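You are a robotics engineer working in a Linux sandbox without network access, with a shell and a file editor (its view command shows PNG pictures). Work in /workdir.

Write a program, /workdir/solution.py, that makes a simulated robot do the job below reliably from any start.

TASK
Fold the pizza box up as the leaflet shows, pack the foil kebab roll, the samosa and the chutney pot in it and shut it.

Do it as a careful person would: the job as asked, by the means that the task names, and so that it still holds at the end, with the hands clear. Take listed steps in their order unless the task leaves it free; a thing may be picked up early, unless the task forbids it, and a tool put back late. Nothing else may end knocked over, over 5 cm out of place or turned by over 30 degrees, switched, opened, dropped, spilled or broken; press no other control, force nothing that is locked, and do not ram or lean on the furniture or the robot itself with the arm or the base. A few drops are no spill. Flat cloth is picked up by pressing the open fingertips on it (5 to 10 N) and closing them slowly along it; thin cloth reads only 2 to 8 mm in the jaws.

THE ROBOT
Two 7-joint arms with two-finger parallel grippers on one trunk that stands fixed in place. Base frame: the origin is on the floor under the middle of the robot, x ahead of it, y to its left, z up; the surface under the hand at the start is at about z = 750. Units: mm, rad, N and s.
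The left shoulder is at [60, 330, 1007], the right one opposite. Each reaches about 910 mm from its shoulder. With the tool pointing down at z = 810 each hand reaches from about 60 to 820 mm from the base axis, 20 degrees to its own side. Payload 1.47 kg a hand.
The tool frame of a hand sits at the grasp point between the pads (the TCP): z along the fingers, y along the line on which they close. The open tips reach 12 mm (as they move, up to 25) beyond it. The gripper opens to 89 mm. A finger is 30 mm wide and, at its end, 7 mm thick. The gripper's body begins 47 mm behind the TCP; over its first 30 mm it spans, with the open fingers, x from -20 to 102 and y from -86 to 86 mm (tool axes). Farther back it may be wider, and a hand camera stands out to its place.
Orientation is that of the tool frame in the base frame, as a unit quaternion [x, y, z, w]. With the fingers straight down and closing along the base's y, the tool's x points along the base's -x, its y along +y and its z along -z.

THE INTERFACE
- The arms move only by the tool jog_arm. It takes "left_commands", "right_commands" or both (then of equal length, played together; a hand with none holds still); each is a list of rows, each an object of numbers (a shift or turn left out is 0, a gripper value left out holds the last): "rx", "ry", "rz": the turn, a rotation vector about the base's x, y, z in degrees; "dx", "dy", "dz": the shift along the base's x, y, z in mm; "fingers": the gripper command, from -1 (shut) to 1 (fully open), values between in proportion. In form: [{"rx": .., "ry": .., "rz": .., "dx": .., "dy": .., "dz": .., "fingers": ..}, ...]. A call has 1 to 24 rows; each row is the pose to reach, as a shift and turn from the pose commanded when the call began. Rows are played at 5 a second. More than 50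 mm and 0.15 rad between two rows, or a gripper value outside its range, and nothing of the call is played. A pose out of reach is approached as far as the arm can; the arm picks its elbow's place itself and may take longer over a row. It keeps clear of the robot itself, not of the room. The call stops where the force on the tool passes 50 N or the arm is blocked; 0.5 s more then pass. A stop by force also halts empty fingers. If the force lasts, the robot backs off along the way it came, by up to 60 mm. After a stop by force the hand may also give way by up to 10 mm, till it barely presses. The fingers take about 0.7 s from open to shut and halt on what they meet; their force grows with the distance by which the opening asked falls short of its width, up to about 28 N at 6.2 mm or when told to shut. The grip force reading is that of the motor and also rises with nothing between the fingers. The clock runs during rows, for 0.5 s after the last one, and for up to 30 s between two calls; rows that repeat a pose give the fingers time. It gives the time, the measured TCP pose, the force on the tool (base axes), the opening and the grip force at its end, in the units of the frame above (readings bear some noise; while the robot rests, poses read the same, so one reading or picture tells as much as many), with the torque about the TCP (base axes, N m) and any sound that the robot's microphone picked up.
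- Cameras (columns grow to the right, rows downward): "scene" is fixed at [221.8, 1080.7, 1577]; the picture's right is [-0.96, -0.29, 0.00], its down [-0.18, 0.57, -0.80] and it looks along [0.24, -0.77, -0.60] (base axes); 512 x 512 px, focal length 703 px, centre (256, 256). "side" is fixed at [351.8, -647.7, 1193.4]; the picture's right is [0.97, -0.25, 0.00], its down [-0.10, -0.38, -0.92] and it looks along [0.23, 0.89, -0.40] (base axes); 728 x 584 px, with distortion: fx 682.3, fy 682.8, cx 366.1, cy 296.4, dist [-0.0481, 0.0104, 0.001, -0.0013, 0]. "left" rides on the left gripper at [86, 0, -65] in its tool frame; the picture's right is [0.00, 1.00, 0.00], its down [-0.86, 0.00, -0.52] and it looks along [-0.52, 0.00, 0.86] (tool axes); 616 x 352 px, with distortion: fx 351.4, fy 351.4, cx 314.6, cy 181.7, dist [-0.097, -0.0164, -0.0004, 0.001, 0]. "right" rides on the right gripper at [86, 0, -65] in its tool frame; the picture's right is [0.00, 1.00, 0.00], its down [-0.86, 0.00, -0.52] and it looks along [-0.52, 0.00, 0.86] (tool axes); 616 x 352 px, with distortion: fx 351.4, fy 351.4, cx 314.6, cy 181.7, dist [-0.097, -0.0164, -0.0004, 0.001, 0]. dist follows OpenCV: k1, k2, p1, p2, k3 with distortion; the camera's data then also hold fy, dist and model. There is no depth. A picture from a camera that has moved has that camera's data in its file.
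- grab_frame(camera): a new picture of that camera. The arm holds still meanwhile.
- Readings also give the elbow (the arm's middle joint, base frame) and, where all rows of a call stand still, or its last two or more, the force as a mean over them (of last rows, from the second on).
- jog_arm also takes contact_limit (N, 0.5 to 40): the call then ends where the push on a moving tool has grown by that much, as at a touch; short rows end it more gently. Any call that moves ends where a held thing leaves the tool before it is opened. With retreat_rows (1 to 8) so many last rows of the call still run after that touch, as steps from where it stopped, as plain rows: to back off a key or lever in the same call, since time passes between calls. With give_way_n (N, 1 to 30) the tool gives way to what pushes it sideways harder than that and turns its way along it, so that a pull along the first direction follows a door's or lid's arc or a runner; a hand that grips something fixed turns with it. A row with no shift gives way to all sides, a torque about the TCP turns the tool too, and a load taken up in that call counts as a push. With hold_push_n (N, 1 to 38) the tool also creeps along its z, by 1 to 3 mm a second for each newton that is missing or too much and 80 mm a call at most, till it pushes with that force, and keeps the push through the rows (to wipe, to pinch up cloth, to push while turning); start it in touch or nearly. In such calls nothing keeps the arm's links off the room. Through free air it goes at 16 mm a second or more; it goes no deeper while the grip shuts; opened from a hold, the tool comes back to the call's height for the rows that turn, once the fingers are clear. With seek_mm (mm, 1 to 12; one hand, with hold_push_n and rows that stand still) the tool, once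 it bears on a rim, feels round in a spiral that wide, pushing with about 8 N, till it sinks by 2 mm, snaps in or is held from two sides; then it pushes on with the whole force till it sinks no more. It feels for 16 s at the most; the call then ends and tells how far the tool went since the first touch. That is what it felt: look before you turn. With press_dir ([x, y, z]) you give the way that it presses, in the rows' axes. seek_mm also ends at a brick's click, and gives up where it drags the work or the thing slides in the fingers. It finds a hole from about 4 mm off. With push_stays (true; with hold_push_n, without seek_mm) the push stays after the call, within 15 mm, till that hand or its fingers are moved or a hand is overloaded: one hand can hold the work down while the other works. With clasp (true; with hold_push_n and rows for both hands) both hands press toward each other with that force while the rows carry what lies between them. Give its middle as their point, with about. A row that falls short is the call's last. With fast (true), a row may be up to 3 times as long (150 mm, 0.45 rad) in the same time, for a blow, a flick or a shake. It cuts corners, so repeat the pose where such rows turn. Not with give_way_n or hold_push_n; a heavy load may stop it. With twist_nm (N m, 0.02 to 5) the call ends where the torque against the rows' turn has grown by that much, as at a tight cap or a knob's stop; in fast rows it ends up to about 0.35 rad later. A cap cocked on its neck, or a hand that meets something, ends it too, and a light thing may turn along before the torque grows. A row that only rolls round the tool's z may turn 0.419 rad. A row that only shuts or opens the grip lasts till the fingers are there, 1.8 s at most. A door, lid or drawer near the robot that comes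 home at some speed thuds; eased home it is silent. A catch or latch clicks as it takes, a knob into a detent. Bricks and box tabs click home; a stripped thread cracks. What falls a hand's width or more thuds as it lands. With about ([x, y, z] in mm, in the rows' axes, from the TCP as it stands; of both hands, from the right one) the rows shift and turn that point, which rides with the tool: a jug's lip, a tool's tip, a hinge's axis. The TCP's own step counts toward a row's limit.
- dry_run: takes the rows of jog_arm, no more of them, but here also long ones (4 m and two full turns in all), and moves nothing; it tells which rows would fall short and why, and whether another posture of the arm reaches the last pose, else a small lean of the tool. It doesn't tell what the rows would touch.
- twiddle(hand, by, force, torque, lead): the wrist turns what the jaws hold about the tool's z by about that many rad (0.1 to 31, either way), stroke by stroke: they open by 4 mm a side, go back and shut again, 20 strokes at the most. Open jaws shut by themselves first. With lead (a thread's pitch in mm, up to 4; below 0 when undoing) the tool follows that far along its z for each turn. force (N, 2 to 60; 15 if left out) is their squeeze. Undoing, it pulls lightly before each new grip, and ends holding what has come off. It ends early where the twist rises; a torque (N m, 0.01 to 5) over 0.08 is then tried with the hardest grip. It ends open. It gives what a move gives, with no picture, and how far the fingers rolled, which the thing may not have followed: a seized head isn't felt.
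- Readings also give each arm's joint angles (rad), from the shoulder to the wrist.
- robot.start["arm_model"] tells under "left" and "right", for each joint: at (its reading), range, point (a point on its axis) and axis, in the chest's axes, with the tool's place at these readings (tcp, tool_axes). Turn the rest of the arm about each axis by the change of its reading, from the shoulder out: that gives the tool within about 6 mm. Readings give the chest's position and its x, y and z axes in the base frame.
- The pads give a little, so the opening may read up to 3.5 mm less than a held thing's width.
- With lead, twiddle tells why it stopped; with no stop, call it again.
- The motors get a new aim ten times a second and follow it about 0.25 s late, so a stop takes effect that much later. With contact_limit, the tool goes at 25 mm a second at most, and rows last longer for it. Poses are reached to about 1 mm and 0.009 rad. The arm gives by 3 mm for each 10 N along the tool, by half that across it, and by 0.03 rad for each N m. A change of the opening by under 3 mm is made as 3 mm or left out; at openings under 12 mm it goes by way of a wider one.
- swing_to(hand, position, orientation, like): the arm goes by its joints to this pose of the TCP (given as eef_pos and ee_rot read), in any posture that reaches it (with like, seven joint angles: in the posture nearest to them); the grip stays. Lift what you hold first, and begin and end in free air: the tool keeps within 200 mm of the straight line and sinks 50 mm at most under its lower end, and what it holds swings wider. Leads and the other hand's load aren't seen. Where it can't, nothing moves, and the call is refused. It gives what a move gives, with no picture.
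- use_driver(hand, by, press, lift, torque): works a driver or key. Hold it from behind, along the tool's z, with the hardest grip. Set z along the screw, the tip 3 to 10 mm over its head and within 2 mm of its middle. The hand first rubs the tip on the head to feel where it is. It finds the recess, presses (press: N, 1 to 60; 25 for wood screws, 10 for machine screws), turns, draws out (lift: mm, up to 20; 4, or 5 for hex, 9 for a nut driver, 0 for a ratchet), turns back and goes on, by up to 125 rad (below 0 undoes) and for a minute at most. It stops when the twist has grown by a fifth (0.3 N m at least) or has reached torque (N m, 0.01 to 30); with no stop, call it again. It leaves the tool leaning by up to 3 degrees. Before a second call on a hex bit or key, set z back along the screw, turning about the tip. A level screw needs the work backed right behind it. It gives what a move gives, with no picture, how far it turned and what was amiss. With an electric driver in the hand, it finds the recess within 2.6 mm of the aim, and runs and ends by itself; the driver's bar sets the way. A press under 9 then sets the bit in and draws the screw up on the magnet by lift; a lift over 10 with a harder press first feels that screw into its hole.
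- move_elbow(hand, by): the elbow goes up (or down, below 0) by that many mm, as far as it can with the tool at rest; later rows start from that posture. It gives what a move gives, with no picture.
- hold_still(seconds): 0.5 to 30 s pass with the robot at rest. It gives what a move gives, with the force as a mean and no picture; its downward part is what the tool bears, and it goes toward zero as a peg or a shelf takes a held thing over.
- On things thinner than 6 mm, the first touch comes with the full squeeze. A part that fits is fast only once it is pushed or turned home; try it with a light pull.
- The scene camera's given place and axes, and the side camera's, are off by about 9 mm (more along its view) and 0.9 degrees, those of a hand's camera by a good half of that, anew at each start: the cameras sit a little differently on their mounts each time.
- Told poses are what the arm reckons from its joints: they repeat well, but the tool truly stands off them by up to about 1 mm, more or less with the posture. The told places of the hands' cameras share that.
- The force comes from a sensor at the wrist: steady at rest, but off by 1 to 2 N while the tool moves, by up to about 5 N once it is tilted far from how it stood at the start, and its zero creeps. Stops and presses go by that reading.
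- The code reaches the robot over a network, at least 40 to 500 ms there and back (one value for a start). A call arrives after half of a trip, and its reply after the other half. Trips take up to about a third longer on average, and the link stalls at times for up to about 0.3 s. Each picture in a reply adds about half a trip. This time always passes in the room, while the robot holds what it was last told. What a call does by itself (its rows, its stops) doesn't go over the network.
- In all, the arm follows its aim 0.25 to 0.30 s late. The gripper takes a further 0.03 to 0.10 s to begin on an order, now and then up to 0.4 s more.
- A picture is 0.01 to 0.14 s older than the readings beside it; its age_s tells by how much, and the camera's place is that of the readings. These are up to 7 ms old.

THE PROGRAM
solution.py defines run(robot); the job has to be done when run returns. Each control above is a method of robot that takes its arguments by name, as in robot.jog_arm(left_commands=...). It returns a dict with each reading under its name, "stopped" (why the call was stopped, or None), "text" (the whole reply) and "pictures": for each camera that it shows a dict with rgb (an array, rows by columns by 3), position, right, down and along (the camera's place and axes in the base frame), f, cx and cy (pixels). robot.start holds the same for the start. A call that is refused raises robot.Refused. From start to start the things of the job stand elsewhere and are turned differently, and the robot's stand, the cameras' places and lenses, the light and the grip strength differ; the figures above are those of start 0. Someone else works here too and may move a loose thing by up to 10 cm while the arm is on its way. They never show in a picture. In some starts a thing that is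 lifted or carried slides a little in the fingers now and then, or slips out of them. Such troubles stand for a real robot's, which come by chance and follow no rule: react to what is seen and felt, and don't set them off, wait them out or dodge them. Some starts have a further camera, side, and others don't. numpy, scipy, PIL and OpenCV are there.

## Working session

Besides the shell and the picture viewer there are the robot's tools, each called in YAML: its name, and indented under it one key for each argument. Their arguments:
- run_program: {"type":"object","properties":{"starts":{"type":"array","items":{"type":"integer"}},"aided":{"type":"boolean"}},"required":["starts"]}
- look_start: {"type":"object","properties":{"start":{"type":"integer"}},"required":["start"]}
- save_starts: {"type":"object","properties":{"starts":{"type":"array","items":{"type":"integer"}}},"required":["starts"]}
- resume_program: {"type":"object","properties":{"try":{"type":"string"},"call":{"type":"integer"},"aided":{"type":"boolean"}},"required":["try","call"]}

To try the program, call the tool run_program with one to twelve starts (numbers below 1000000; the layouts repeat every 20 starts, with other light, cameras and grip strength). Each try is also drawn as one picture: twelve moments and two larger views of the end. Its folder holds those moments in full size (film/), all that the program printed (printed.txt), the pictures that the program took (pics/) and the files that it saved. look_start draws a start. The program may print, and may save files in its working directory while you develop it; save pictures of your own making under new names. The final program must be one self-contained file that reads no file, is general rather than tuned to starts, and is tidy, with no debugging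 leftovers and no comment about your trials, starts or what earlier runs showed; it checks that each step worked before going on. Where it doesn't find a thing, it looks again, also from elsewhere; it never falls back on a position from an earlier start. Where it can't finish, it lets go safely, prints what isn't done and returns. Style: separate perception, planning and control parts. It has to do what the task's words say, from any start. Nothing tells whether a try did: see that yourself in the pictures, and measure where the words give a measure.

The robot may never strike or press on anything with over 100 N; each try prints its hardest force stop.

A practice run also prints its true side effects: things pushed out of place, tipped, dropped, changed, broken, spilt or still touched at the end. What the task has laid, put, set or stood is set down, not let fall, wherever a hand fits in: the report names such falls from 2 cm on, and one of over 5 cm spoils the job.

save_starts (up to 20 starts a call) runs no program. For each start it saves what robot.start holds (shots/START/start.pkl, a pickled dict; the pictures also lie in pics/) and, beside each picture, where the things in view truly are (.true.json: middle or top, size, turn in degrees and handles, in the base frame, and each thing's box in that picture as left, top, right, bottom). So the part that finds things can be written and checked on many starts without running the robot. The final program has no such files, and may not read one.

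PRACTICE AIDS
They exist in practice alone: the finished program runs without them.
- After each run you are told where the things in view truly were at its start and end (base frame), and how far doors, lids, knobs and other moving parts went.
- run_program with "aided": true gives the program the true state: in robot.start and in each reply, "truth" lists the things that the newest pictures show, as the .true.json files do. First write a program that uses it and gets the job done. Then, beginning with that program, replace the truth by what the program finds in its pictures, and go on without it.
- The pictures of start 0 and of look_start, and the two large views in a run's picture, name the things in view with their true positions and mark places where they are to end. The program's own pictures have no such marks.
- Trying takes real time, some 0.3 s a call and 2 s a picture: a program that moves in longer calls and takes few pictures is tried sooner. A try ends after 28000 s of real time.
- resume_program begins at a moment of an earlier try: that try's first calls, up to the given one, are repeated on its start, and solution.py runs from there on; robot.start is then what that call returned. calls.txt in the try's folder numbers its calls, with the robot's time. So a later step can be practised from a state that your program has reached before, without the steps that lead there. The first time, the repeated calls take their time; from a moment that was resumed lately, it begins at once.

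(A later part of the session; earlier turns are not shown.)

```bash
cd /workdir && cat src/30_perception.py src/35_table.py src/50_control.py
```

```text
# ======================================================================================
# Perception
# ======================================================================================
# Colours are log ratios, (R/B, G*G/(R*B)), taken against the table's white: shade drops out.

CARD_COLOUR = vec(0.44, 0.11)


def log_colour(rgb):
    r, g, b = np.log(np.asarray(rgb, np.float32) + 1).transpose(2, 0, 1)
    return np.dstack([r - b, 2 * g - r - b])


def white_of(pictures):
    """The table's colour in a camera: the common colour that has the card's beside it."""
    bin_size, half = 0.01, 100
    rgb = np.vstack([cv2.GaussianBlur(picture["rgb"], (0, 0), 1.5) for picture in pictures])
    colours = log_colour(rgb)[rgb.max(2) > 60]
    edges = (np.arange(-half, half + 2) - 0.5) * bin_size
    counts = ndimage.gaussian_filter(np.histogram2d(*colours.T, bins=(edges, edges))[0], 2)
    paired = counts * ndimage.shift(ndimage.maximum_filter(counts, 5), -CARD_COLOUR / bin_size, order=1)
    return (np.array(np.unravel_index(paired.argmax(), paired.shape)) - half) * bin_size


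def sample(image, pixels):
    """An image's values at (column, row) places; zero outside it."""
    flat = pixels.reshape(-1, 2)
    values = ndimage.map_coordinates(image, [flat[:, 1], flat[:, 0]], output=np.float32, order=1)
    return values.reshape(pixels.shape[:-1])


@dataclass
class Camera:
    """A hand camera: its white, and how far it sits off its told place (3 in mm, 3 in degrees)."""
    white: np.ndarray
    offset: np.ndarray = field(default_factory=lambda: np.zeros(6))


class View:
    """One picture, freed of lens distortion and sorted into card, not card and unseen."""

    MARGIN = (32, 16)

    def __init__(self, picture, camera, gap, other_arm):
        self.camera = camera
        self.told = vec(*picture["position"]), np.column_stack([picture[k] for k in ("right", "down", "along")])
        self.focal = vec(picture["f"], picture.get("fy", picture["f"]))
        self.centre = vec(picture["cx"], picture["cy"]) + self.MARGIN
        height, width = picture["rgb"].shape[:2]
        self.shape = height + 2 * self.MARGIN[1], width + 2 * self.MARGIN[0]
        maps = cv2.initUndistortRectifyMap(
            self.matrix(self.centre - self.MARGIN), vec(*picture.get("dist", np.zeros(5))), None,
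            self.matrix(self.centre), self.shape[::-1], cv2.CV_32FC1)
        rgb = cv2.remap(np.float32(picture["rgb"]), *maps, cv2.INTER_LINEAR, borderMode=cv2.BORDER_REPLICATE)
        framed = (maps[0] > 1) & (maps[0] < width - 2) & (maps[1] > 1) & (maps[1] < height - 2)
        self.seen = np.float32(framed & ~self.robot_mask(gap, other_arm))
        self.light = np.log(rgb.mean(2) + 1)
        self.colour = log_colour(cv2.GaussianBlur(rgb, (0, 0), 0.7)) - np.float32(camera.white)
        self.warmth = rgb[..., 0] - rgb[..., 2] * np.float32(np.exp(camera.white[0]))
        warm, green = self.colour.transpose(2, 0, 1)
        share = warm / CARD_COLOUR[0]
        off_hue = np.abs(cv2.GaussianBlur(green - share * CARD_COLOUR[1], (0, 0), 1.0))
        self.card = np.float32(np.clip(share, 0, 1) * np.clip((0.2 - off_hue) / 0.08, 0, 1)
                               * np.clip((2.2 - share) / 0.4, 0, 1) * (rgb.max(2) > 22))
        self.evidence = (2 * self.card - 1) * self.seen

    def matrix(self, centre):
        return np.array([[self.focal[0], 0, centre[0]], [0, self.focal[1], centre[1]], [0, 0, 1]])

    def place(self, offset=None):
        offset = self.camera.offset if offset is None else offset
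        position, axes = self.told
        return position + axes @ offset[:3], axes @ Rotation.from_rotvec(offset[3:], degrees=True).as_matrix()

    def project(self, points, offset=None):
        position, axes = self.place(offset)
        local = (points - position) @ axes
        return self.centre + self.focal * local[..., :2] / np.maximum(local[..., 2:], 5)

    def paint(self, outlines):
        """A mask of the pixels that polygons in space cover."""
        mask = np.zeros(self.shape, np.uint8)
        for outline in outlines:
            cv2.fillPoly(mask, [np.int32(np.round(self.project(outline) * 8))], 1, shift=3)
        return mask

    def robot_mask(self, gap, other_arm):
        """The pixels taken by the hand's own fingers and by the other arm, given as spheres."""
        mask = np.zeros(self.shape, np.uint8)
        position, axes = self.told
        tool = axes @ CAMERA_AXES.T
        for block in finger_blocks(gap, grow=3.5):
            pixels = self.project(position + (block - CAMERA_PLACE) @ tool.T)
            cv2.fillConvexPoly(mask, cv2.convexHull(np.int32(pixels)), 1)
        for *centre, radius in other_arm:
            ball = centre + radius * BALL
            if ((ball - position) @ axes[:, 2]).min() > 20:
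                cv2.fillConvexPoly(mask, cv2.convexHull(np.int32(self.project(ball))), 1)
        return mask > 0

    def silhouette(self, box):
        outlines = []
        for name, (axes, shift) in box.frames().items():
            rim = PANELS[name].outline @ axes.T + shift
            outlines += [rim + axes[:, 2] * CARD / 2, rim - axes[:, 2] * CARD / 2]
        return self.paint(outlines)

    def match(self, box):
        """Card pixels less other pixels within the box's silhouette."""
        return float((self.evidence * self.silhouette(box)).sum())

    def edges(self, box, span):
        """Look across the box's silhouette, span pixels either way, for where the card ends."""
        covered = np.float32(self.silhouette(box))
        found = []
        for index, (name, (axes, shift)) in enumerate(box.frames().items()):
            panel = PANELS[name]
            faces = np.stack([panel.rim + UP * CARD / 2, panel.rim - UP * CARD / 2])
            pixels = self.project(faces @ axes.T + shift)
            tangents = self.project((faces[0] + np.cross(UP, panel.rim_normals)) @ axes.T + shift) - pixels[0]
            across = tangents[:, ::-1] * [1, -1] / (np.linalg.norm(tangents, axis=1)[:, None] + 1e-9)
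            for normals in (across, -across):
                outer = ((pixels * normals).sum(2).argmax(0), np.arange(len(normals)))
                probes = pixels[outer][:, None] + normals[:, None] * vec(-4, -2, 1.5, 3, 5)[:, None]
                cover = sample(covered, probes)
                keep = (cover[:, :2].min(1) > 0.5) & (cover[:, 2:].max(1) < 0.5)
                keep &= sample(self.seen, probes).min(1) > 0.9
                found.append(np.column_stack([np.full(len(keep), index), faces[outer], pixels[outer], normals])[keep])
        found = np.vstack(found)
        pixels, normals = found[:, 4:6], found[:, 6:]
        steps = np.arange(-span - 4, span + 4.1, 0.5)
        lines = pixels[:, None] + normals[:, None] * steps[:, None]
        kernel = np.r_[np.ones(7), 0, -np.ones(7)] / 7
        fall = ndimage.correlate1d(sample(self.card, lines), kernel)
        fall *= ndimage.minimum_filter1d(sample(self.seen, lines), len(kernel)) > 0.9
        best = (fall * (1 - 0.3 * np.abs(steps) / span))[:, 8:-8].argmax(1) + 8
        rows = np.arange(len(best))
        warmth = sample(self.warmth, lines)[rows[:, None], best[:, None] + np.arange(-8, 8)]
        high, low = warmth[:, :3].mean(1), warmth[:, -3:].mean(1)
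        share = ((warmth[:, 3:-3] - low[:, None]) / np.maximum(high - low, 1)[:, None]).sum(1)
        fine = np.clip((share - 5.5) * 0.5, -2, 2)
        return Edges(found[:, 0].astype(int), found[:, 1:4], normals,
                     (pixels * normals).sum(1) + steps[best] + fine, fall[rows, best] > 0.45)


@dataclass
class Edges:
    """Silhouette points: their panel and flat place, and where along its normal each was seen."""
    panel: np.ndarray
    flat: np.ndarray
    normal: np.ndarray
    seen_at: np.ndarray
    found: np.ndarray

    def misses(self, view, frames, offset=None):
        axes, shifts = (np.array(part)[self.panel] for part in zip(*frames.values()))
        pixels = view.project(np.einsum("nij,nj->ni", axes, self.flat) + shifts, offset)
        return (pixels * self.normal).sum(1) - self.seen_at


def fit_box(views, box, calibrate=False, spans=(12, 8, 5, 3)):
    """Fit the box's place and its folded creases, and at wish the cameras' offsets, to the views.

    Gives the box and the share of its silhouette that lies on an edge of card.
    """
    creases = [name for name in PANELS if box.fold(name)]
    cameras = list({id(view.camera): view.camera for view in views}.values()) if calibrate else []
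    prior = np.r_[box.x, box.y, box.yaw, [box.fold(name) for name in creases], np.zeros(6 * len(cameras))]
    spread = np.r_[10, 10, 3, [1.5] * len(creases), [2, 2, 2, 0.2, 0.2, 0.2] * len(cameras)]

    def unpack(values):
        for camera, offset in zip(cameras, values[3 + len(creases):].reshape(-1, 6)):
            camera.offset = offset
        return Box(*values[:3], {**box.folds, **dict(zip(creases, values[3:]))})

    def misses(values):
        frames = unpack(values).frames()
        return np.concatenate([e.misses(view, frames) for e, view in zip(edges, views)])

    values = prior.copy()
    for span in spans:
        edges = [view.edges(unpack(values), span) for view in views]
        found = np.concatenate([e.found for e in edges])
        for scale in (span / 2, span / 3, span / 4):
            miss = misses(values)
            slopes = np.column_stack([(misses(values + step) - miss) / 0.01 for step in 0.01 * np.eye(len(values))])
            weighted = slopes.T * found / (1 + (miss / scale) ** 2) ** 2
            values = values - np.linalg.solve(weighted @ slopes + np.diag(spread ** -2.0),
                                              weighted @ miss + (values - prior) / spread ** 2)
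    on_edge = found & (np.abs(misses(values)) < 1.5)
    return unpack(values), on_edge.sum() / max(len(on_edge), 40)


class Chart:
    """A grid over the table, rows along x and columns along y."""

    def __init__(self, low, high, cell):
        self.low, self.cell = vec(*low), cell
        self.xy = np.dstack(np.meshgrid(*(np.arange(a, b, cell) for a, b in zip(low, high)), indexing="ij"))
        self.shape = self.xy.shape[:2]

    def points(self, height):
        return np.dstack([self.xy, np.full(self.shape, TABLE + height)])

    def of(self, view, image, height=0.0):
        """An image of a view, laid out on the level plane at this height."""
        pixels = np.float32(view.project(self.points(height)))
        return cv2.remap(image, pixels[..., 0], pixels[..., 1], cv2.INTER_LINEAR)

    def read(self, values, points):
        return sample(values, (points[..., 1::-1] - self.low[::-1]) / self.cell)


def search_box(views, box):
    """The place, anywhere before the robot, at which the box's shape covers most card."""
    cell, reach, layer = 6, 66, 20
    chart = Chart((-250, -850), (1300, 900), cell)
    shape = np.vstack(list(replace(box, x=0, y=0, yaw=0).points("face").values())) - UP * TABLE
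    levels = np.round(shape[:, 2] / layer).astype(int)
    evidence = {}
    for level in set(levels):
        count = sum(chart.of(view, view.seen, level * layer) for view in views)
        evidence[level] = sum(chart.of(view, view.evidence, level * layer) for view in views) / np.maximum(count, 1)
    best, most = box, -np.inf
    for yaw in box.yaw + np.arange(-60, 61, 3):
        cells = np.clip(np.round((shape @ turn(UP, yaw).T)[:, :2] / cell).astype(int) + reach, 0, 2 * reach)
        score = 0
        for level, layer_evidence in evidence.items():
            stamp = np.zeros((2 * reach + 1,) * 2, np.float32)
            np.add.at(stamp, tuple(cells[levels == level].T), 1)
            score = score + cv2.matchTemplate(layer_evidence, stamp, cv2.TM_CCORR)
        if score.max() > most:
            row, column = np.unravel_index(score.argmax(), score.shape)
            x, y = chart.xy[row + reach, column + reach]
            best, most = replace(box, x=x, y=y, yaw=yaw), score.max()
    return best


def median_of(layers):
    """The median over charts of several views, in which NaN stands for unseen."""
    return np.ma.median(np.ma.masked_invalid(layers), axis=0).filled(0)


def ramp(values, low, high):
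    return np.clip((values - low) / (high - low), 0, 1)


def detail(image, fine, coarse):
    return cv2.GaussianBlur(image, (0, 0), fine) - cv2.GaussianBlur(image, (0, 0), coarse)


class Table:
    """Where the table ends toward the robot, and where things stand on it."""

    def __init__(self, views, box, foods):
        self.chart = chart = Chart((150, -600), (950, 800), 2.5)
        clear = [view.seen * (cv2.dilate(view.silhouette(box), np.ones((13, 13))) == 0) for view in views]
        unseen = np.where([chart.of(view, mask) > 0.99 for view, mask in zip(views, clear)], 0, np.nan)

        def layers(images):
            return np.array([chart.of(view, np.float32(image)) for view, image in zip(views, images)]) + unseen

        warm, green = (median_of(layers([view.colour[..., k] for view in views])) for k in (0, 1))
        tint = cv2.GaussianBlur(np.hypot(warm, green), (0, 0), 1)
        self.edge = self.near_edge(np.where(np.isnan(unseen).all(0), 0, np.where(tint < 0.05, 1, -1)))
        # What stands up from the table lies elsewhere on its plane in each view; its veins do not.
        patterns = layers([detail(view.light, 1, 4) for view in views])
        parallax = cv2.GaussianBlur(median_of(np.abs(patterns - median_of(patterns))), (0, 0), 2.5)
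        taken = ((tint > 0.22) | (parallax > 0.016)) & (chart.xy[..., 0] > self.edge + 20)
        taken = ndimage.binary_opening(taken, iterations=2)
        for food in foods:
            taken &= np.linalg.norm(chart.xy[..., None, :] - food.spine()[:, :2], axis=-1).min(-1) > 55
        self.to_clutter = np.float32(ndimage.distance_transform_edt(~taken) * chart.cell)
        for food in foods:
            taken |= inside(food.outline(), chart.xy)
        self.to_things = np.float32(ndimage.distance_transform_edt(~taken) * chart.cell)

    def near_edge(self, bare):
        """The x at which bare table sets in."""
        share = bare.sum(1) / np.maximum(np.abs(bare).sum(1), 40)
        rise = ndimage.correlate1d(share, np.r_[-np.ones(10), np.ones(10)], mode="nearest")
        return float(self.chart.xy[rise[:len(rise) // 2].argmax(), 0, 0])


def foil_look(chart, view, height):
    light = chart.of(view, view.light, height)
    crinkle = cv2.GaussianBlur(np.abs(detail(light, 1 / chart.cell, 4 / chart.cell)), (0, 0), 2.5 / chart.cell)
    tint = np.linalg.norm(cv2.GaussianBlur(chart.of(view, view.colour, height), (0, 0), 2 / chart.cell), axis=2)
    return ramp(crinkle, 0.015, 0.05) * ramp(tint, 0.26, 0.16)


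def pastry_look(chart, view, height):
    warm, green = chart.of(view, view.colour, height).transpose(2, 0, 1)
    return ramp(warm, 0.66, 0.84) * ramp(green, 0.1, 0.2)


def pot_look(chart, view, height):
    warm, green = chart.of(view, view.colour, height).transpose(2, 0, 1)
    return ramp(green - 0.5 * np.abs(warm), 0.06, 0.13) * ramp(warm, -0.15, -0.05)


def rounded(corners, radius):
    """The outline of a polygon grown by a radius."""
    rim = np.array([(x + radius * cos(a), y + radius * sin(a)) for x, y in corners for a in range(0, 360, 15)])
    return np.c_[cv2.convexHull(np.float32(rim))[:, 0], np.zeros(len(cv2.convexHull(np.float32(rim))))]


@dataclass
class Kind:
    """A sort of food. It is gripped along its own y, where it has the given width."""
    name: str
    outline: np.ndarray
    width: float
    period: float       # the turn after which it looks the same
    look: object
    look_height: float
    squeeze: float


FOOD_HEIGHT = 29.0
KINDS = (
    Kind("foil kebab roll", rounded([(-44, -9), (44, -9), (44, 9), (-44, 9)], 9), 36, 180, foil_look, 24, 2.0),
    Kind("samosa", rounded([(-22, -19), (22, -19), (0, 19)], 5.5), 49, 120, pastry_look, 14, 3.0),
    Kind("chutney pot", rounded([(0, 0)], 25.5), 51, 15, pot_look, 26, 6.0),
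)


@dataclass
class Food:
    kind: Kind
    centre: np.ndarray
    yaw: float
    score: float = 1.0

    def outline(self):
        return self.centre + self.kind.outline @ turn(UP, self.yaw).T

    def spine(self):
        half = max(0, np.ptp(self.kind.outline[:, 0]) - self.kind.width) / 2
        return self.centre + np.outer([-half, 0, half], turn(UP, self.yaw)[:, 0])


def find_food(kind, views, low, high, cell):
    """The place between two corners that looks most like the food, with bare surroundings."""
    margin = 76
    chart = Chart(np.subtract(low, margin), np.add(high, margin), cell)
    seen = [chart.of(view, cv2.erode(view.seen, np.ones((5, 5))), kind.look_height) for view in views]
    look = sum(kind.look(chart, view, kind.look_height) * mask for view, mask in zip(views, seen))
    look = np.float32(look / np.maximum(sum(seen), 1))
    reach = int(margin / cell) - 1
    best = Food(kind, vec(0, 0, TABLE), 0, -1)
    for yaw in np.arange(0, kind.period, 15 if kind.period <= 15 else 1.5 * cell):
        body = np.zeros((2 * reach + 1,) * 2, np.uint8)
        corners = (kind.outline @ turn(UP, yaw).T)[:, 1::-1] / cell + reach
        cv2.fillConvexPoly(body, np.int32(np.round(corners * 8)), 1, shift=3)
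        away = ndimage.distance_transform_edt(body == 0) * cell
        ring = (away > 2) & (away < 14)
        score = cv2.matchTemplate(look, np.float32(body / body.sum() - ring / ring.sum()), cv2.TM_CCORR)
        if score.max() > best.score:
            row, column = np.unravel_index(score.argmax(), score.shape)
            best = Food(kind, vec(*chart.xy[row + reach, column + reach], TABLE), float(yaw), float(score.max()))
    return best


# ======================================================================================
# Control
# ======================================================================================

class Rig:
    """The two arms: their readings, their commanded poses and the plain moves."""

    MOST_ROWS, MOST_TURN = 24, 0.13

    def __init__(self, robot):
        self.robot = robot
        self.reading = robot.start
        self.arms = {hand: Arm(hand, robot.start) for hand in HANDS}
        self.aim = {hand: self.pose(hand) for hand in HANDS}
        self.pressing = {}
        self.clicks = 0

    def pose(self, hand):
        return vec(*self.reading[f"{hand}_eef_pos"]), Rotation.from_quat(self.reading[f"{hand}_ee_rot"]).as_matrix()

    def force(self, hand):
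        return vec(*self.reading[f"{hand}_ft_force"])

    def gap(self, hand):
        return self.reading[f"{hand}_finger_gap"]

    def squeeze(self, hand):
        return self.reading[f"{hand}_gripper_force"]

    def joints(self, hand):
        return vec(*self.reading[f"{hand}_joint angles"])

    def call(self, control, **arguments):
        try:
            return getattr(self.robot, control)(**arguments)
        except self.robot.Refused as refusal:
            raise Setback(f"{control} was refused: {refusal}") from None

    def act(self, control, **arguments):
        self.reading = self.call(control, **arguments)
        self.clicks += self.reading["text"].count("click")

    def wait(self, seconds):
        self.act("hold_still", seconds=seconds)

    def picture(self, hand):
        return self.call("grab_frame", camera=hand)["pictures"][hand]

    def play(self, rows, gap=None, **options):
        """Play {hand: [pose, ...]}, one pose a row."""
        done, total = 0, len(next(iter(rows.values())))
        while done < total:
            part = {hand: poses[done:done + self.MOST_ROWS] for hand, poses in rows.items()}
            commands = {f"{hand}_commands": [self.row(hand, pose, gap) for pose in poses]
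                        for hand, poses in part.items()}
            self.act("jog_arm", **commands, **options)
            stopped, short = self.reading["stopped"], "out of reach" in self.reading["text"]
            for hand, poses in part.items():
                self.aim[hand] = self.pose(hand) if stopped or short else poses[-1]
                if short and norm(self.pose(hand)[0] - poses[-1][0]) > 10:
                    raise Setback(f"the {hand} hand fell short of its aim")
            if not stopped:
                done += self.MOST_ROWS
            elif "left the tool" in stopped:
                hand, poses = next(iter(part.items()))
                done += int(np.argmin([norm(pose[0] - self.aim[hand][0]) for pose in poses]))
            else:
                self.pressing.clear()
                self.aim = {hand: self.pose(hand) for hand in HANDS}
                raise Setback(stopped)

    def row(self, hand, pose, gap):
        position, axes = self.aim[hand]
        values = np.r_[pose[0] - position, np.degrees(turn_between(axes, pose[1]))]
        row = dict(zip(("dx", "dy", "dz", "rx", "ry", "rz"), map(float, values)))
        if gap is not None:
            row["fingers"] = float(np.clip(2 * gap / OPEN - 1, -1, 1))
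        return row

    def move_both(self, paths, step=40, gap=None):
        """Go straight from pose to pose along {hand: [pose, ...]}, at most step mm a row."""
        rows = {hand: [] for hand in paths}
        last = {hand: self.aim[hand] for hand in paths}
        for stage in zip(*paths.values()):
            legs = {hand: (pose[0] - last[hand][0], turn_between(last[hand][1], pose[1]))
                    for hand, pose in zip(paths, stage)}
            count = int(max(max(norm(shift) / step, norm(spin) / self.MOST_TURN) for shift, spin in legs.values())) + 1
            for hand, (shift, spin) in legs.items():
                position, axes = last[hand]
                rows[hand] += [(position + shift * k, Rotation.from_rotvec(spin * k).as_matrix() @ axes)
                               for k in np.arange(1, count + 1) / count]
                last[hand] = rows[hand][-1]
        self.play(rows, gap)

    def move(self, hand, *poses, step=40, gap=None):
        self.move_both({hand: poses}, step, gap)

    def shift(self, hand, by, step=40, gap=None):
        position, axes = self.aim[hand]
        self.move(hand, (position + by, axes), step=step, gap=gap)

    def set_gap(self, hand, gap):
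        self.play({hand: [self.aim[hand]]}, gap)

    def rise(self, hand, height, gap=None):
        if self.aim[hand][0][2] < height - 1:
            self.shift(hand, UP * (height - self.aim[hand][0][2]), gap=gap)

    def swing(self, hand, pose):
        """Go by the joints to a pose, arriving in a posture with room to work."""
        joints = self.arms[hand].posture(*pose)
        if joints is None:
            raise Setback(f"the {hand} hand cannot reach {pose[0].round()}")
        self.act("swing_to", hand=hand, position=pose[0].tolist(), like=joints.tolist(),
                 orientation=Rotation.from_matrix(pose[1]).as_quat().tolist())
        self.aim[hand] = self.pose(hand)
        if self.reading["stopped"]:
            raise Setback(self.reading["stopped"])

    def pin(self, hand, force, bias=(0, 0, 0)):
        """Press down with the fingertips and keep pressing while the other hand works."""
        outward = unit((self.aim[hand][0] - self.arms[hand].shoulder) * [1, 1, 0])
        way = unit(-UP - 0.5 * outward + bias)      # a plain push down also skids outward, as the joints give
        self.pressing[hand] = way
        self.play({hand: [self.aim[hand]] * 10}, hold_push_n=float(min(38, -force * way[2])),
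                  push_stays=True, press_dir=way.tolist())

    def unpin(self, hand):
        way = self.pressing.pop(hand, None)
        if way is not None:
            position, axes = self.aim[hand]
            self.move(hand, (position - way * 22, axes), (position - way * 22 + UP * 20, axes), step=7.5)
            self.aim[hand] = self.pose(hand)
```

```bash
cd /workdir && cat dev_base.py dev_flap.py
```

```text
import numpy as np, cv2, pickle, time
from scipy.spatial.transform import Rotation as R
np.set_printoptions(precision=1,suppress=True,linewidth=160)
def frame(z, y):
    z=np.array(z,float); z/=np.linalg.norm(z)
    y=np.array(y,float); y-=z*(y@z); y/=np.linalg.norm(y)
    return np.column_stack([np.cross(y,z),y,z])
def rot(axis,deg):
    a=np.array({'x':(1,0,0),'y':(0,1,0),'z':(0,0,1)}.get(axis,axis) if isinstance(axis,str) else axis,float)
    return R.from_rotvec(a/np.linalg.norm(a)*np.radians(deg)).as_matrix()
class Rig:
    def __init__(s,robot):
        s.robot=robot; s.last=robot.start; s.cmd={}; s.log=[]; s.trace=[]
        for h in ('left','right'): s.sync(h)
    def pose(s,h): return np.array(s.last[h+'_eef_pos'],float),R.from_quat(s.last[h+'_ee_rot']).as_matrix()
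    def force(s,h): return np.array(s.last[h+'_ft_force'])
    def sync(s,h): s.cmd[h]=s.pose(h)
    def rows(s,h,way,step=40,astep=0.13):
        p0,M0=s.cmd[h]; p,M=p0,M0; out=[]
        for w in way:
            q=np.array(w[0],float); N=M if w[1] is None else w[1]; g=w[2] if len(w)>2 else None
            rv=R.from_matrix(N@M.T).as_rotvec()
            n=max(1,int(np.ceil(max(np.linalg.norm(q-p)/step,np.linalg.norm(rv)/astep))))
            for i in range(1,n+1): out.append((p+(q-p)*i/n,R.from_rotvec(rv*i/n).as_matrix()@M,g))
            p,M=q,N
        return out
    def play(s,plans,keep=False,**kw):
        n=max(len(v) for v in plans.values())
        plans={h:v+[v[-1]]*(n-len(v)) for h,v in plans.items()}
        for k in range(0,n,24):
            args={}
            for h,v in plans.items():
                p0,M0=s.cmd[h]; rows=[]
                for p,M,g in v[k:k+24]:
                    row=dict(zip(('dx','dy','dz','rx','ry','rz'),map(float,np.r_[p-p0,R.from_matrix(M@M0.T).as_rotvec(degrees=True)])))
                    if g is not None: row['fingers']=float(g)
                    rows.append(row)
                args[h+'_commands']=rows
            s.last=s.robot.jog_arm(**args,**kw)
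            s.trace.append(({h:v[k:k+24][-1][:2] for h,v in plans.items()},kw,{a:b for a,b in s.last.items() if a not in('pictures','truth')}))
            if 'out of reach' in s.last['text']:
                print(s.extra(),[(h,s.pose(h)[0],v[k:k+24][-1][0]) for h,v in plans.items()])
                if any(np.linalg.norm(s.pose(h)[0]-v[k:k+24][-1][0])>15 for h,v in plans.items()): raise RuntimeError('short')
            for h,v in plans.items():
                s.cmd[h]=v[k:k+24][-1][:2]
                if s.last['stopped'] or 'hold_push_n' in kw or (not keep and np.linalg.norm(s.cmd[h][0]-s.pose(h)[0])>6):
                    if not s.last['stopped'] and 'hold_push_n' not in kw and np.linalg.norm(s.force(h))<4: print('SHORT',h,s.cmd[h][0],s.pose(h)[0],s.extra())
                    s.sync(h)
            if s.last['stopped']:
                if 'contact_limit' not in kw: print('STOP',s.last['stopped'])
                break
        return s.last
    def extra(s): return [l for l in s.last['text'].split('\n') if not l.startswith(('left_','right_','chest','t:','left joints','right joints'))]
    def move(s,h,*way,step=40,**kw): return s.play({h:s.rows(h,way,step)},**kw)
    def swing(s,h,p,M,**kw):
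        s.last=s.robot.swing_to(hand=h,position=list(map(float,p)),orientation=list(map(float,R.from_matrix(M).as_quat())),**kw); s.sync(h)
    def grip(s,h,g): return s.play({h:[(*s.cmd[h],g)]})
    def shot(s,cam,name=''):
        r=s.robot.grab_frame(camera=cam); s.log.append((name,r)); s.seen=r; return r['pictures'][cam]
    def truth(s,r=None):
        t=(r or s.last)['truth']; t=t['things'] if isinstance(t,dict) else t
        return {a['name']:a for a in t}
    def show(s,h,tag=''): print(tag,h,'t',s.last['t'],s.pose(h)[0],'F',s.force(h),'gap',s.last[h+'_finger_gap'],(s.last['stopped'] or '')[:60])
    def save(s): pickle.dump(s.log,open('log.pkl','wb')); pickle.dump(s.trace,open('trace.pkl','wb'))
def reach(gap): return float(np.interp(gap,[0,21.9,44.7,66.9,88.8],[24.1,25.1,23.8,19.3,12.1]))
def cmdf(gap): return gap/44.4-1
def tcp(pt,M,gap,a=0,b=0):
    """TCP that puts the fingertip point (a along tool x, b along tool y) at pt"""
    return np.array(pt,float)-M@np.array([a,b,reach(gap)])
def angles(g,r=None):
    T=g.truth(r); b=T.get('pizza box')
    return (f"box {b['centre']} {b['yaw']} t{b['tilt']} " if b else '')+' '.join(f"{''.join(w[0] for w in n.split()[2:])}={t['now']:.0f}" for n,t in sorted(T.items()) if 'now' in t)
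def boxpose(g):
    T=g.truth(); b=T['pizza box']; c=np.array(b['centre'],float); ys=[]
    for n,t in T.items():
        if 'axis' in t and n.split()[-1] not in('ear',) : pass
    yaw=b['yaw']
    for n,d in (('pizza box lid flap',0),('pizza box lid',0)):
        if n in T and abs(T[n]['pivot'][2]-751)<2:
            v=np.array(T[n]['pivot'])-c; yaw=np.degrees(np.arctan2(-v[0],v[1])); break
    c[2]=750
    return c,rot('z',yaw)
def blade(out,lean=0,side=0):
    """closed tool pointing down, camera toward horizontal direction out; top leaning toward out by lean, and toward z x out by side"""
    o=np.array(out,float); o/=np.linalg.norm(o); t=np.cross([0,0,1],o)
    M=np.column_stack([o,np.cross([0,0,-1],o),[0,0,-1]])
    return rot(o,-side)@rot(t,lean)@M
def hold(g,h,f,d=(0,0,-1),n=8):
    g.play({h:[(*g.cmd[h],None)]*n},hold_push_n=f,push_stays=True,press_dir=list(map(float,d)))
def release(g,h,d=(0,0,20)):
    g.move(h,(g.cmd[h][0]+np.array(d,float),None)); g.sync(h)
def goto(g,h,p,M,like=None):
    kw={} if like is None else {'like':like}
    g.swing(h,p,M,**kw)
def radial(h,p):
    u=np.r_[np.array(p[:2])-[60,330 if h=='left' else -330],0]; return u/np.linalg.norm(u)
def pin(g,h,f,bias=(0,0,0),n=10):
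    d=np.array([0,0,-1.])-0.5*radial(h,g.cmd[h][0])+bias; d/=np.linalg.norm(d)
    hold(g,h,min(38,f*-d[2]),d,n); g.pressed=getattr(g,'pressed',{}); g.pressed[h]=d
def unpin(g,h):
    d=g.pressed[h]
    for i in range(3):
        g.move(h,(g.cmd[h][0]-d*(22 if i==0 else 10),None)); g.sync(h)
        if np.linalg.norm(g.force(h))<3: break
    g.move(h,(g.cmd[h][0]+[0,0,8],None)); g.sync(h)
class Chain:
    def __init__(s,model,chest=(0,0,1007)):
        s.at=np.array(model['at']); s.lim=np.array(model['range']); s.pt=np.array(model['point'])+chest
        s.ax=np.array(model['axis']); s.ax/=np.linalg.norm(s.ax,axis=1)[:,None]
        s.tcp=np.array(model['tcp'])+chest; s.M=R.from_matrix(np.array(model['tool_axes']).T).as_matrix()
    def fk(s,q):
        Rs=R.from_rotvec(s.ax*(np.asarray(q)-s.at)[:,None]).as_matrix()
        A=np.eye(3); t=np.zeros(3); pts=[]; axs=[]
        for Ri,p,a in zip(Rs,s.pt,s.ax):
            pts.append(A@p+t); axs.append(A@a)
            t=t+A@(p-Ri@p); A=A@Ri
        p=A@s.tcp+t; pts=np.array(pts); axs=np.array(axs)
        J=np.vstack([np.cross(axs,p-pts).T,axs.T])
        return p,A@s.M,J,pts
    def ik(s,p,M,q0,pull=0.0):
        q=np.array(q0,float); W=np.diag([1,1,1,200,200,200.])
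        for i in range(80):
            a,A,J,_=s.fk(q); e=W@np.r_[p-a,R.from_matrix(M@A.T).as_rotvec()]; J=W@J
            if np.linalg.norm(e)<.05: break
            d=J.T@np.linalg.solve(J@J.T+100*np.eye(6),e); d*=min(1,.3/abs(d).max())
            q=q+d; q[:6]=np.clip(q[:6],*s.lim[:6].T)
        return q,np.linalg.norm(e)
MODEL={}
def posture(g,h,p,M,j3=.6):
    C=MODEL[h]; s=1 if h=='left' else -1; az=-s*np.arctan2(p[1]-330*s,p[0]-60); best=None
    for j7 in(-2,0,2):
        q=np.array([az-j3,.3,j3,1.6,0,1.3,j7]); W=np.diag([1,1,1,200,200,200.])
        for i in range(80):
            a,A,J,_=C.fk(q); e=W@np.r_[p-a,R.from_matrix(M@A.T).as_rotvec()]; J=W@J; J[:,2]=0
            d=J.T@np.linalg.solve(J@J.T+100*np.eye(6),e); q=q+d*min(1,.3/max(abs(d).max(),1e-9))
        q[6]=(q[6]+np.pi)%(2*np.pi)-np.pi
        if best is None or np.linalg.norm(e)<best[0]-.1: best=(np.linalg.norm(e),q)
    return best[1]
def hop(g,h,p,M,j3=.6):
    q=posture(g,h,np.array(p,float),M,j3); t=g.last['t']; g.swing(h,p,M,like=list(map(float,q)))
    d=abs(q-g.last[h+'_joint angles']).max()
    if d>.15: print('hop off',q,g.last[h+'_joint angles'])
MODEL.update({h:Chain(m) for h,m in {'left': {'at': [1.02224, -0.61296, -0.56269, 2.13157, -0.31137, 1.54758, -2.58867], 'range': [[-3.05433, 3.05433], [-2.02458, 2.05949], [-3.05433, 3.05433], [-0.05236, 3.15905], [-3.05433, 3.05433], [-1.65806, 3.10669], [-3.05433, 3.05433]], 'point': [[60.0, 330.0, 0.0], [60.0, 330.0, 0.0], [-27.9, 473.8, 239.7], [14.9, 457.4, 265.2], [320.2, 296.9, 331.1], [320.2, 296.9, 331.1], [384.9, 256.9, 234.1]], 'axis': [[0.0, 0.0, -1.0], [0.8532, 0.5215, 0.0], [0.3, -0.4908, -0.818], [0.4941, 0.8134, -0.3069], [-0.8506, 0.5253, 0.0229], [0.5255, 0.8508, -0.0007], [0.0001, 0.0007, 1.0]], 'slides': [False, False, False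, False, False, False, False], 'tcp': [384.8, 256.7, 84.3], 'tool_axes': [[-1.0, 0.0004, 0.0001], [0.0004, 1.0, -0.0007], [-0.0001, -0.0007, -1.0]]}, 'right': {'at': [1.45176, -0.35168, -0.87895, 2.07258, -0.27803, 1.3083, -2.46196], 'range': [[-3.05433, 3.05433], [-2.02458, 2.05949], [-3.05433, 3.05433], [-0.05236, 3.15905], [-3.05433, 3.05433], [-1.65806, 3.10669], [-3.05433, 3.05433]], 'point': [[60.0, -330.0, 0.0], [60.0, -330.0, 0.0], [48.0, -430.2, 275.1], [91.9, -403.8, 286.6], [378.0, -200.8, 269.9], [378.0, -200.8, 269.9], [437.2, -153.1, 173.0]], 'axis': [[0.0, 0.0, 1.0], [-0.9929, 0.1187, 0.0], [-0.0409, -0.3421, 0.9388], [-0.5476, 0.7936, 0.2653], [0.7524, 0.6057, -0.2589], [-0.6271, 0.779, 0.0001], [0.0004, 0.0005, -1.0]], 'slides': [False, False, False, False, False, False, False], 'tcp': [437.3, -153.1, 23.2], 'tool_axes': [[-1.0, 0.0019, -0.0004], [0.0019, 1.0, 0.0005], [0.0004, 0.0005, -1.0]]}}.items()})
UP=np.array([0,0,1.])
def heading(h,M):
    a=np.degrees(np.arctan2(M[1,0]-M[0,1]*-1,M[0,0]-M[1,1])) if False else np.degrees(np.arctan2(M[1,0]+M[0,1],M[0,0]-M[1,1]))
    lo=135 if h=='left' else -135
    return (a-lo)%360+lo
def transit(g,h,p,M,z=None,grip=None):
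    p0,M0=g.cmd[h]; p=np.array(p,float); z=z or max(min(p0[2],900),p[2],870)
    a,b=heading(h,M0),heading(h,M); T0=rot('z',-a)@M0; T1=rot('z',-b)@M
    rv=R.from_matrix(T1@T0.T).as_rotvec(); u=np.r_[p0[:2],z]; v=np.r_[p[:2],z]
    n=int(max(1,np.ceil(abs(b-a)/7+np.linalg.norm(rv)/.3),np.ceil(np.linalg.norm(u-v)/45)))
    way=[(u,M0)]+[(u+(v-u)*k,rot('z',a+(b-a)*k)@R.from_rotvec(rv*k).as_matrix()@T0,grip) for k in np.arange(1,n+1)/n]+[(p,M)]
    g.play({h:g.rows(h,way,48,.148)})
class Flap:
    """worker tip coordinates in a hinge frame"""
    def __init__(s,g,h,o,ex,r,M,name,a=-15,b=0,gap=0):
        s.g,s.h,s.o,s.ex,s.r,s.M,s.name,s.a,s.b,s.gap=g,h,np.array(o,float),ex,r,M,name,a,b,gap
        s.A=np.column_stack([ex,np.cross(UP,ex),UP]); s.c=None
    def to(s,q): return tcp(s.o+s.A@q,s.M,s.gap,a=s.a,b=s.b)
    def q(s): return s.A.T@(s.g.pose(s.h)[0]-s.to(np.zeros(3)))
    def f(s): return s.A.T@s.g.force(s.h)
    def rep(s,tag):
        g=s.g; T=g.truth(); names=s.name if isinstance(s.name,list) else [s.name]
        print(tag,'ang',[T.get('pizza box '+n,{}).get('now') for n in names],'cmd',s.c,'tip',s.q(),'F',s.f(),angles(g)[4:30],g.last['t'])
    def go(s,*qs,step=40,tag=None):
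        g=s.g
        if s.c is not None: g.cmd[s.h]=(s.to(s.c),s.M)
        g.play({s.h:g.rows(s.h,[(s.to(np.array(q,float)),s.M) for q in qs],step)},keep=True); s.c=np.array(qs[-1],float)
        if g.last['stopped']: s.c=s.q()
        if tag is not None: s.rep(tag)
def load(F,N,t,k=2.2):
    f=F.f(); u=np.array([np.cos(t),0,np.sin(t)])
    return -u*(N-f@u)/k+[0,f[1]/3,0]
def prise(F,r,angs,v=False,off=0,N=20):
    T=lambda t: t if v else None
    F.go((off+r+6,0,5)); F.go((off+r+6,0,-1),step=2,tag=T('touch'))
    for i in range(3):
        if F.f()[2]>2 or F.q()[2]<-1: break
        F.go(F.c-[0,0,1.5],tag=T('touch'))
    z0=F.q()[2]; zc=F.c[2]
    F.go((off+r-3,0,zc),step=4,tag=T('in'))
    for i in range(4):
        if F.f()[0]>N-5: break
        d=load(F,N-1,0)*[1,1,0]
        F.go(F.c+d+[0,0,d[0]*.3+(F.f()[2]-2)/3],step=3,tag=T('load'))
    x0=F.q()[0]-r; arc=lambda t:np.array([x0+r*np.cos(t),0,z0+r*np.sin(t)])
    ang=lambda: np.arcsin(np.clip((F.q()[2]-z0)/r,0,1))
    for a in angs:
        t=ang(); F.go(F.c+arc(np.radians(a))-arc(t)+load(F,N,t)+[0,0,max(0,F.f()[2])/3*(t<.03)],step=3.5,tag=T(a))
        if F.f()[0]<4: raise RuntimeError('slip')
    t=ang(); F.go(F.c+arc(np.radians(17))-arc(t)+load(F,4,t),step=5,tag=T('back'))
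    z=F.q()[2]
    F.go((x0+r+5,0,z),(x0+r+5,0,z0+1.5),(x0+r-4,0,z0+1.5),step=6,tag='seat')
    return x0-off,z0
def fold(F,final,v=False):
    r=F.r; T=lambda t: t if v else None
    x0,z0=prise(F,r,(11,22,33),v)
    t0=np.radians(14); h0=r*np.sin(t0)-1.5
    F.go(*[(x0+r*np.cos(t)+1.5*np.sin(t)-4,0,z0+r*np.sin(t)-h0) for t in np.radians([30,45,60])],step=5,tag=T(60))
    rr=r-7
    pt=lambda a:np.array([x0+rr*np.cos(np.radians(a))+1.5*np.sin(np.radians(a)),0,z0+1.5+rr*np.sin(np.radians(a))-1.5*np.cos(np.radians(a))])
    if final<110:
        F.go(pt(final)-[0,0,3],step=9,tag=final); F.go(pt(75)-[0,0,3],pt(45),pt(45)+[10,0,0],step=7,tag='free'); F.go(F.c+[0,0,40]); return
    F.go(pt(90)-[0,0,3],*[pt(a) for a in (105,120,135)],step=9,tag=T(135))
    for i in range(14):
        q=F.q()-[x0,0,z0+1.5]; a=np.degrees(np.arctan2(q[2],q[0]))+1.4; f=F.f(); t=np.radians(a)
        if np.linalg.norm(f)>22 or a>final-1: break
        n=np.array([np.sin(t),0,-np.cos(t)]); u=np.array([np.cos(t),0,np.sin(t)])
        F.go(F.c-n*np.clip((final-a)*1.1,2,5.5)+u*np.clip((f@u)/3+(rr-np.hypot(q[0],q[2]))*.5,-2,2)+[0,f[1]/3,0],step=3,tag=T(round(a)))
    F.g.last=F.g.robot.hold_still(seconds=2.5); F.rep('held %.1f'%a)
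    F.go(*[pt(a) for a in (135,120,105)],step=8); F.go(pt(90),pt(75),step=2.5,tag='   free')
    F.go((x0+18,0,r+15))
    return x0,z0
def holder(g,h,c,B,xy,f=32,bias=(0,0,0),lean=25,z=3):
    M=B@blade((0,(1 if h=='left' else -1)*np.sign(lean),0),lean)
    p=tcp(c+B@[xy[0],xy[1],z],M,0,a=15*np.sign(lean))
    transit(g,h,p+[0,0,25],M,grip=-1); g.move(h,(p+[0,0,2],M),step=12); pin(g,h,f,bias); g.show(h,'pin')
def unpin(g,h):
    d=g.pressed[h]
    g.play({h:g.rows(h,[(g.cmd[h][0]-d*20,None)],7)},keep=True); g.sync(h)
    if np.linalg.norm(g.force(h))>3: g.move(h,(g.cmd[h][0]-d*10,None)); g.sync(h)
def park(g,h):
    s=1 if h=='left' else -1; M=g.cmd[h][1]
    transit(g,h,(400,s*330,950),M)
def carry(g,h,c,B,c1,yaw1,via=None):
    M=B@blade((0,-1 if h=='left' else 1,0))
    p=lambda c,B,x,z:tcp(c+B@[x,0,z],M if B is None else B@blade((0,-1 if h=='left' else 1,0)),3)
    transit(g,h,p(c,B,-96,75),M,grip=cmdf(50)); g.move(h,(p(c,B,-96,20),M))
    g.move(h,(p(c,B,-91.5,20),M,-1)); g.grip(h,-1); g.show(h,'grip')
    B1=rot('z',yaw1); M1=B1@blade((0,-1 if h=='left' else 1,0))
    g.move(h,*([(p(via,B,-91.5,20),M)] if via is not None else []),(p(c1,B1,-91.5,20),M1),step=15); g.show(h,'moved'); print(angles(g))
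    g.grip(h,cmdf(50)); g.move(h,(g.cmd[h][0]+[0,0,60],None)); print(angles(g))
def look(g):
    g.shot('scene'); g.last=g.robot.hold_still(seconds=.5); print(angles(g)); return boxpose(g)
def ear(g,h,c,B,sx,sy,final=158):
    name=('left' if sx<0 else 'right')
    M=B@blade((0,sy,0))
    F=Flap(g,h,c,B[:,0],0,M,[name+(' front' if sy<0 else ' back')+' ear',name+' side'],a=0)
    def pt(a,z=22,back=0):
        t=np.radians(a); u=np.array([-np.sin(t),np.cos(t)]); n=np.array([np.cos(t),np.sin(t)])
        d=14*abs(n[0])+15*abs(n[1])+1.5+back; q=np.array([94,93.3])+34*u+d*n
        return np.array([sx*q[0],sy*q[1],z])
    transit(g,h,F.to(pt(-45,80,8)),M)
    F.go(pt(-45,22,8),step=20)
    F.go(*[pt(b) for b in np.linspace(-45,final,14)],step=14,tag=final)
    g.last=g.robot.hold_still(seconds=2.5)
    F.go(*[pt(b) for b in (140,120,105)],step=8); F.go(pt(90),pt(72),step=3)
    F.go(pt(72,85),tag='up')
def front(g,h,c,B,v=True):
    ex=-B[:,1]; r=111
    F=Flap(g,h,c+B@[0,-96.5,0],ex,r,B@blade((0,-1,0)),['front wall','wall top','inner wall','left front ear','right front ear','left side','right side'])
    transit(g,h,F.to([r+6,0,20]),F.M)
    x0,z0=prise(F,57.5,(10,20,30,37,43),v,off=53.5)
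    h0=13; rad=105.
    for a in (16,24,33,43,55,68,82):
        if a>16: rad+=np.clip((F.f()[0]-np.interp(a,[20,45,70],[4.5,3.5,3]))*.6,-2,3)*np.cos(np.radians(a))
        t=np.radians(a); F.go((x0+rad*np.cos(t),0,z0+rad*np.sin(t)-h0),step=6,tag=(a,round(rad,1)))
    for rho in (30,45,60,75):
        t=np.radians(90+rho); r2=42
        F.go((x0-2+r2*np.cos(t)-(10 if rho==90 else 0),0,z0+56+r2*np.sin(t)),step=6,tag=('rho',rho))
    return F,x0,z0
def nudge(g,h,c,B,sx,y=-65):
    M=B@blade((0,-1 if h=='right' else 1,0))
    F=Flap(g,h,c+B@[sx*91.5,y,0],B[:,0]*sx,0,M,('left' if sx<0 else 'right')+' side',a=0)
    transit(g,h,F.to([30,0,80]),M,z=855)
    F.go((30,0,46),step=20)
    F.go((12,0,46),(6,0,46),step=4,tag='nudge')
    F.go((14,0,46),step=1); F.go((20,0,80),tag='off')
def pinch(g,h,c,B,rhos,r=40,last=True):
    M=B@blade((1,0,0)); names=['front wall','wall top','inner wall','left front ear','right front ear','left side','right side']
    def rep(tag):
        T=g.truth(); print(tag,[T.get('pizza box '+n,{}).get('now') for n in names],'p',B.T@(g.pose(h)[0]-c),'F',B.T@g.force(h),'gap',g.last[h+'_finger_gap'],g.last[h+'_gripper_force'],angles(g)[4:30],g.extra()[-2:])
    def at(yo,yi,z):
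        gap=max(yi-yo,0); return (tcp(c+B@[0,(yo+yi)/2,z],M,gap),M,cmdf(gap))
    return at,rep
def funnel(g,h,c,B,f=15,lean=35,y=62,xc=-86):
    M=B@blade((-1,0,0),lean)
    zc=54.5+(xc+93)*np.tan(np.radians(lean))*0+(xc+90)*np.tan(np.radians(lean))
    p=tcp(c+B@[xc,y,zc],M,0,a=-15)
    transit(g,h,p+[0,0,30],M,grip=-1); g.move(h,(p+[0,0,2],M),step=12); pin(g,h,f); g.show(h,'funnel'); print(angles(g))
def lidup(g,h,c,B,bs=(15,30,40,50,60,70,76,82,88)):
    r=237.3
    F=Flap(g,h,c+B@[0,96.5,0],B[:,1],r,B@blade((0,1,0)),['back wall','lid','left lid wing','right lid wing','lid flap','left side','right side'])
    transit(g,h,F.to([r+8,0,20]),F.M)
    F.go((r+8,0,5)); F.go((r+8,0,-.5),step=2); F.go((r-3,0,-.5),step=4,tag='in')
    F.go(F.c+load(F,7,0)*[1,1,0],step=3,tag='load'); x0=F.q()[0]-r; d=F.c-F.q()
    for a in (5,12,25,45,70,90):
        prev=getattr(F,'prev',0); F.prev=a
        F.go(*[np.array([x0+r*np.cos(t)+1.5*np.sin(t),0,.5+r*np.sin(t)-np.interp(t,[.2,.7],[0,16])])+d*np.interp(t,[.2,.7],[1,.3]) for t in np.radians(np.linspace(prev,a,int((a-prev)/5)+1)[1:])],step=12,tag=a)
    F.x0=x0
    lidto(F,bs)
    return F
def lidto(F,bs,s=165,dx=0):
    for b in bs:
        t=np.radians(b); F.go((F.x0+dx-s*np.sin(t)+1.5*np.cos(t),0,54.2+s*np.cos(t)+1.5*np.sin(t)),step=12,tag=('b',b))
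def raiseback(g,h,c,B,amax=76,aend=30,s=95,lean=38):
    names=['back wall','lid','left lid wing','right lid wing','lid flap']
    def rep(tag):
        T=g.truth(); print(tag,[T.get('pizza box '+n,{}).get('now') for n in names],'F',B.T@g.force(h),'gap',g.last[h+'_finger_gap'],angles(g)[4:34])
    M0=blade((0,-1,0),-lean); o=np.array([0,96.5,1.5]); tip=np.array([86,149.2+s,22])
    def at(a,back=0,gap=3):
        Q=rot('x',a); M=B@Q@M0
        return (tcp(c+B@(o+Q@(tip-o)),M,gap)-M[:,2]*back,M)
    p,M=at(0); e=B[:,0]*16; transit(g,h,at(0,55)[0]+e,M,grip=cmdf(55)); g.move(h,(p+e,M),step=15); g.move(h,(p,M,cmdf(20)),step=4); g.grip(h,-1); rep('grip')
    g.move(h,*[at(a) for a in np.linspace(0,amax,18)[1:]],step=14); rep(amax); g.last=g.robot.hold_still(seconds=2.5)
    g.move(h,*[at(a) for a in np.arange(amax-5,aend-1,-5)],step=12); rep('back')
    g.grip(h,cmdf(14)); rep('open'); p,M=at(aend); g.move(h,(p+e,M,cmdf(55)),step=4); g.move(h,(at(aend,55)[0]+e,M),step=15); rep('off')
def lidpush(g,h,c,B,a0):
    r=237.3
    F=Flap(g,h,c+B@[0,96.5,0],B[:,1],r,B@blade((0,1,0)),['back wall','lid','left lid wing','right lid wing','lid flap','left side','right side'])
    pt=lambda a:np.array([r*np.cos(np.radians(a)),0,r*np.sin(np.radians(a))-22])
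    transit(g,h,F.to(pt(a0)+[25,0,40]),F.M,z=990,grip=-1)
    F.go(pt(a0)+[25,0,0])
    for a in np.linspace(a0,90,7)[1:]: F.go(pt(a-6),pt(a),step=12,tag=a)
    F.x0=0
    return F
def wallgrip(g,h,c,B,y=-55,lean=-25):
    M=B@blade((0,1,0),lean); p=tcp(c+B@[-91.5,y,22],M,3)
    transit(g,h,p-M[:,2]*60,M,grip=cmdf(30)); g.move(h,(p,M),step=15); g.grip(h,-1); g.show(h,'wall'); print(angles(g))
def letgo(g,h,gap=25,back=70):
    g.grip(h,cmdf(gap)); p,M=g.cmd[h]; g.move(h,(p-M[:,2]*back,M))
def lidpt(a,b,s,d):
    a,t=np.radians(a),np.radians(a+b)
    return np.array([0,96.5+52.7*np.cos(a)+s*np.cos(t)-d*np.sin(t),1.5+52.7*np.sin(a)+s*np.sin(t)+d*np.cos(t)])
def clasp(g,c,B,a0,near='right',s=140,d=22,lean=12,xs=86.5):
    far='left' if near=='right' else 'right'; H={near:-1,far:1}
    M={h:B@blade((sx,0,0),lean) for h,sx in H.items()}
    def at(h,a,b,x,dz=0): return (tcp(c+B@(lidpt(a,b,s,d)+[H[h]*x,0,dz]),M[h],0,a=-15),M[h])
    def rep(tag):
        print(tag,angles(g),'|',*[(B.T@(g.pose(h)[0]-g.cmd[h][0]),B.T@g.force(h)) for h in H])
    def go(way,step=15):
        pl={h:g.rows(h,[at(h,*w) for w in way],step) for h in H}
        if len({len(v) for v in pl.values()})>1: print('len',[len(v) for v in pl.values()])
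        g.play(pl,keep=True); rep(way[-1])
    return at,go,rep
def pusher(g,h,c,B,lean=30,k=22):
    M=B@blade((0,1,0),lean); u=np.array([0,np.sin(np.radians(lean)),np.cos(np.radians(lean))])
    def at(a,b,back=0):
        q=lidpt(a,b,184.5,-1.5)-k*u if a+b<90-lean else lidpt(a,b,184.5-k,-1.5)
        return (tcp(c+B@(q+[0,back,0]),M,0,a=-15),M)
    def go(way,step=20):
        g.move(h,*[at(*w) for w in way],step=step); print(way[-1],angles(g),B.T@g.force(h),B.T@g.force('right' if h=='left' else 'left'))
    return at,go
```

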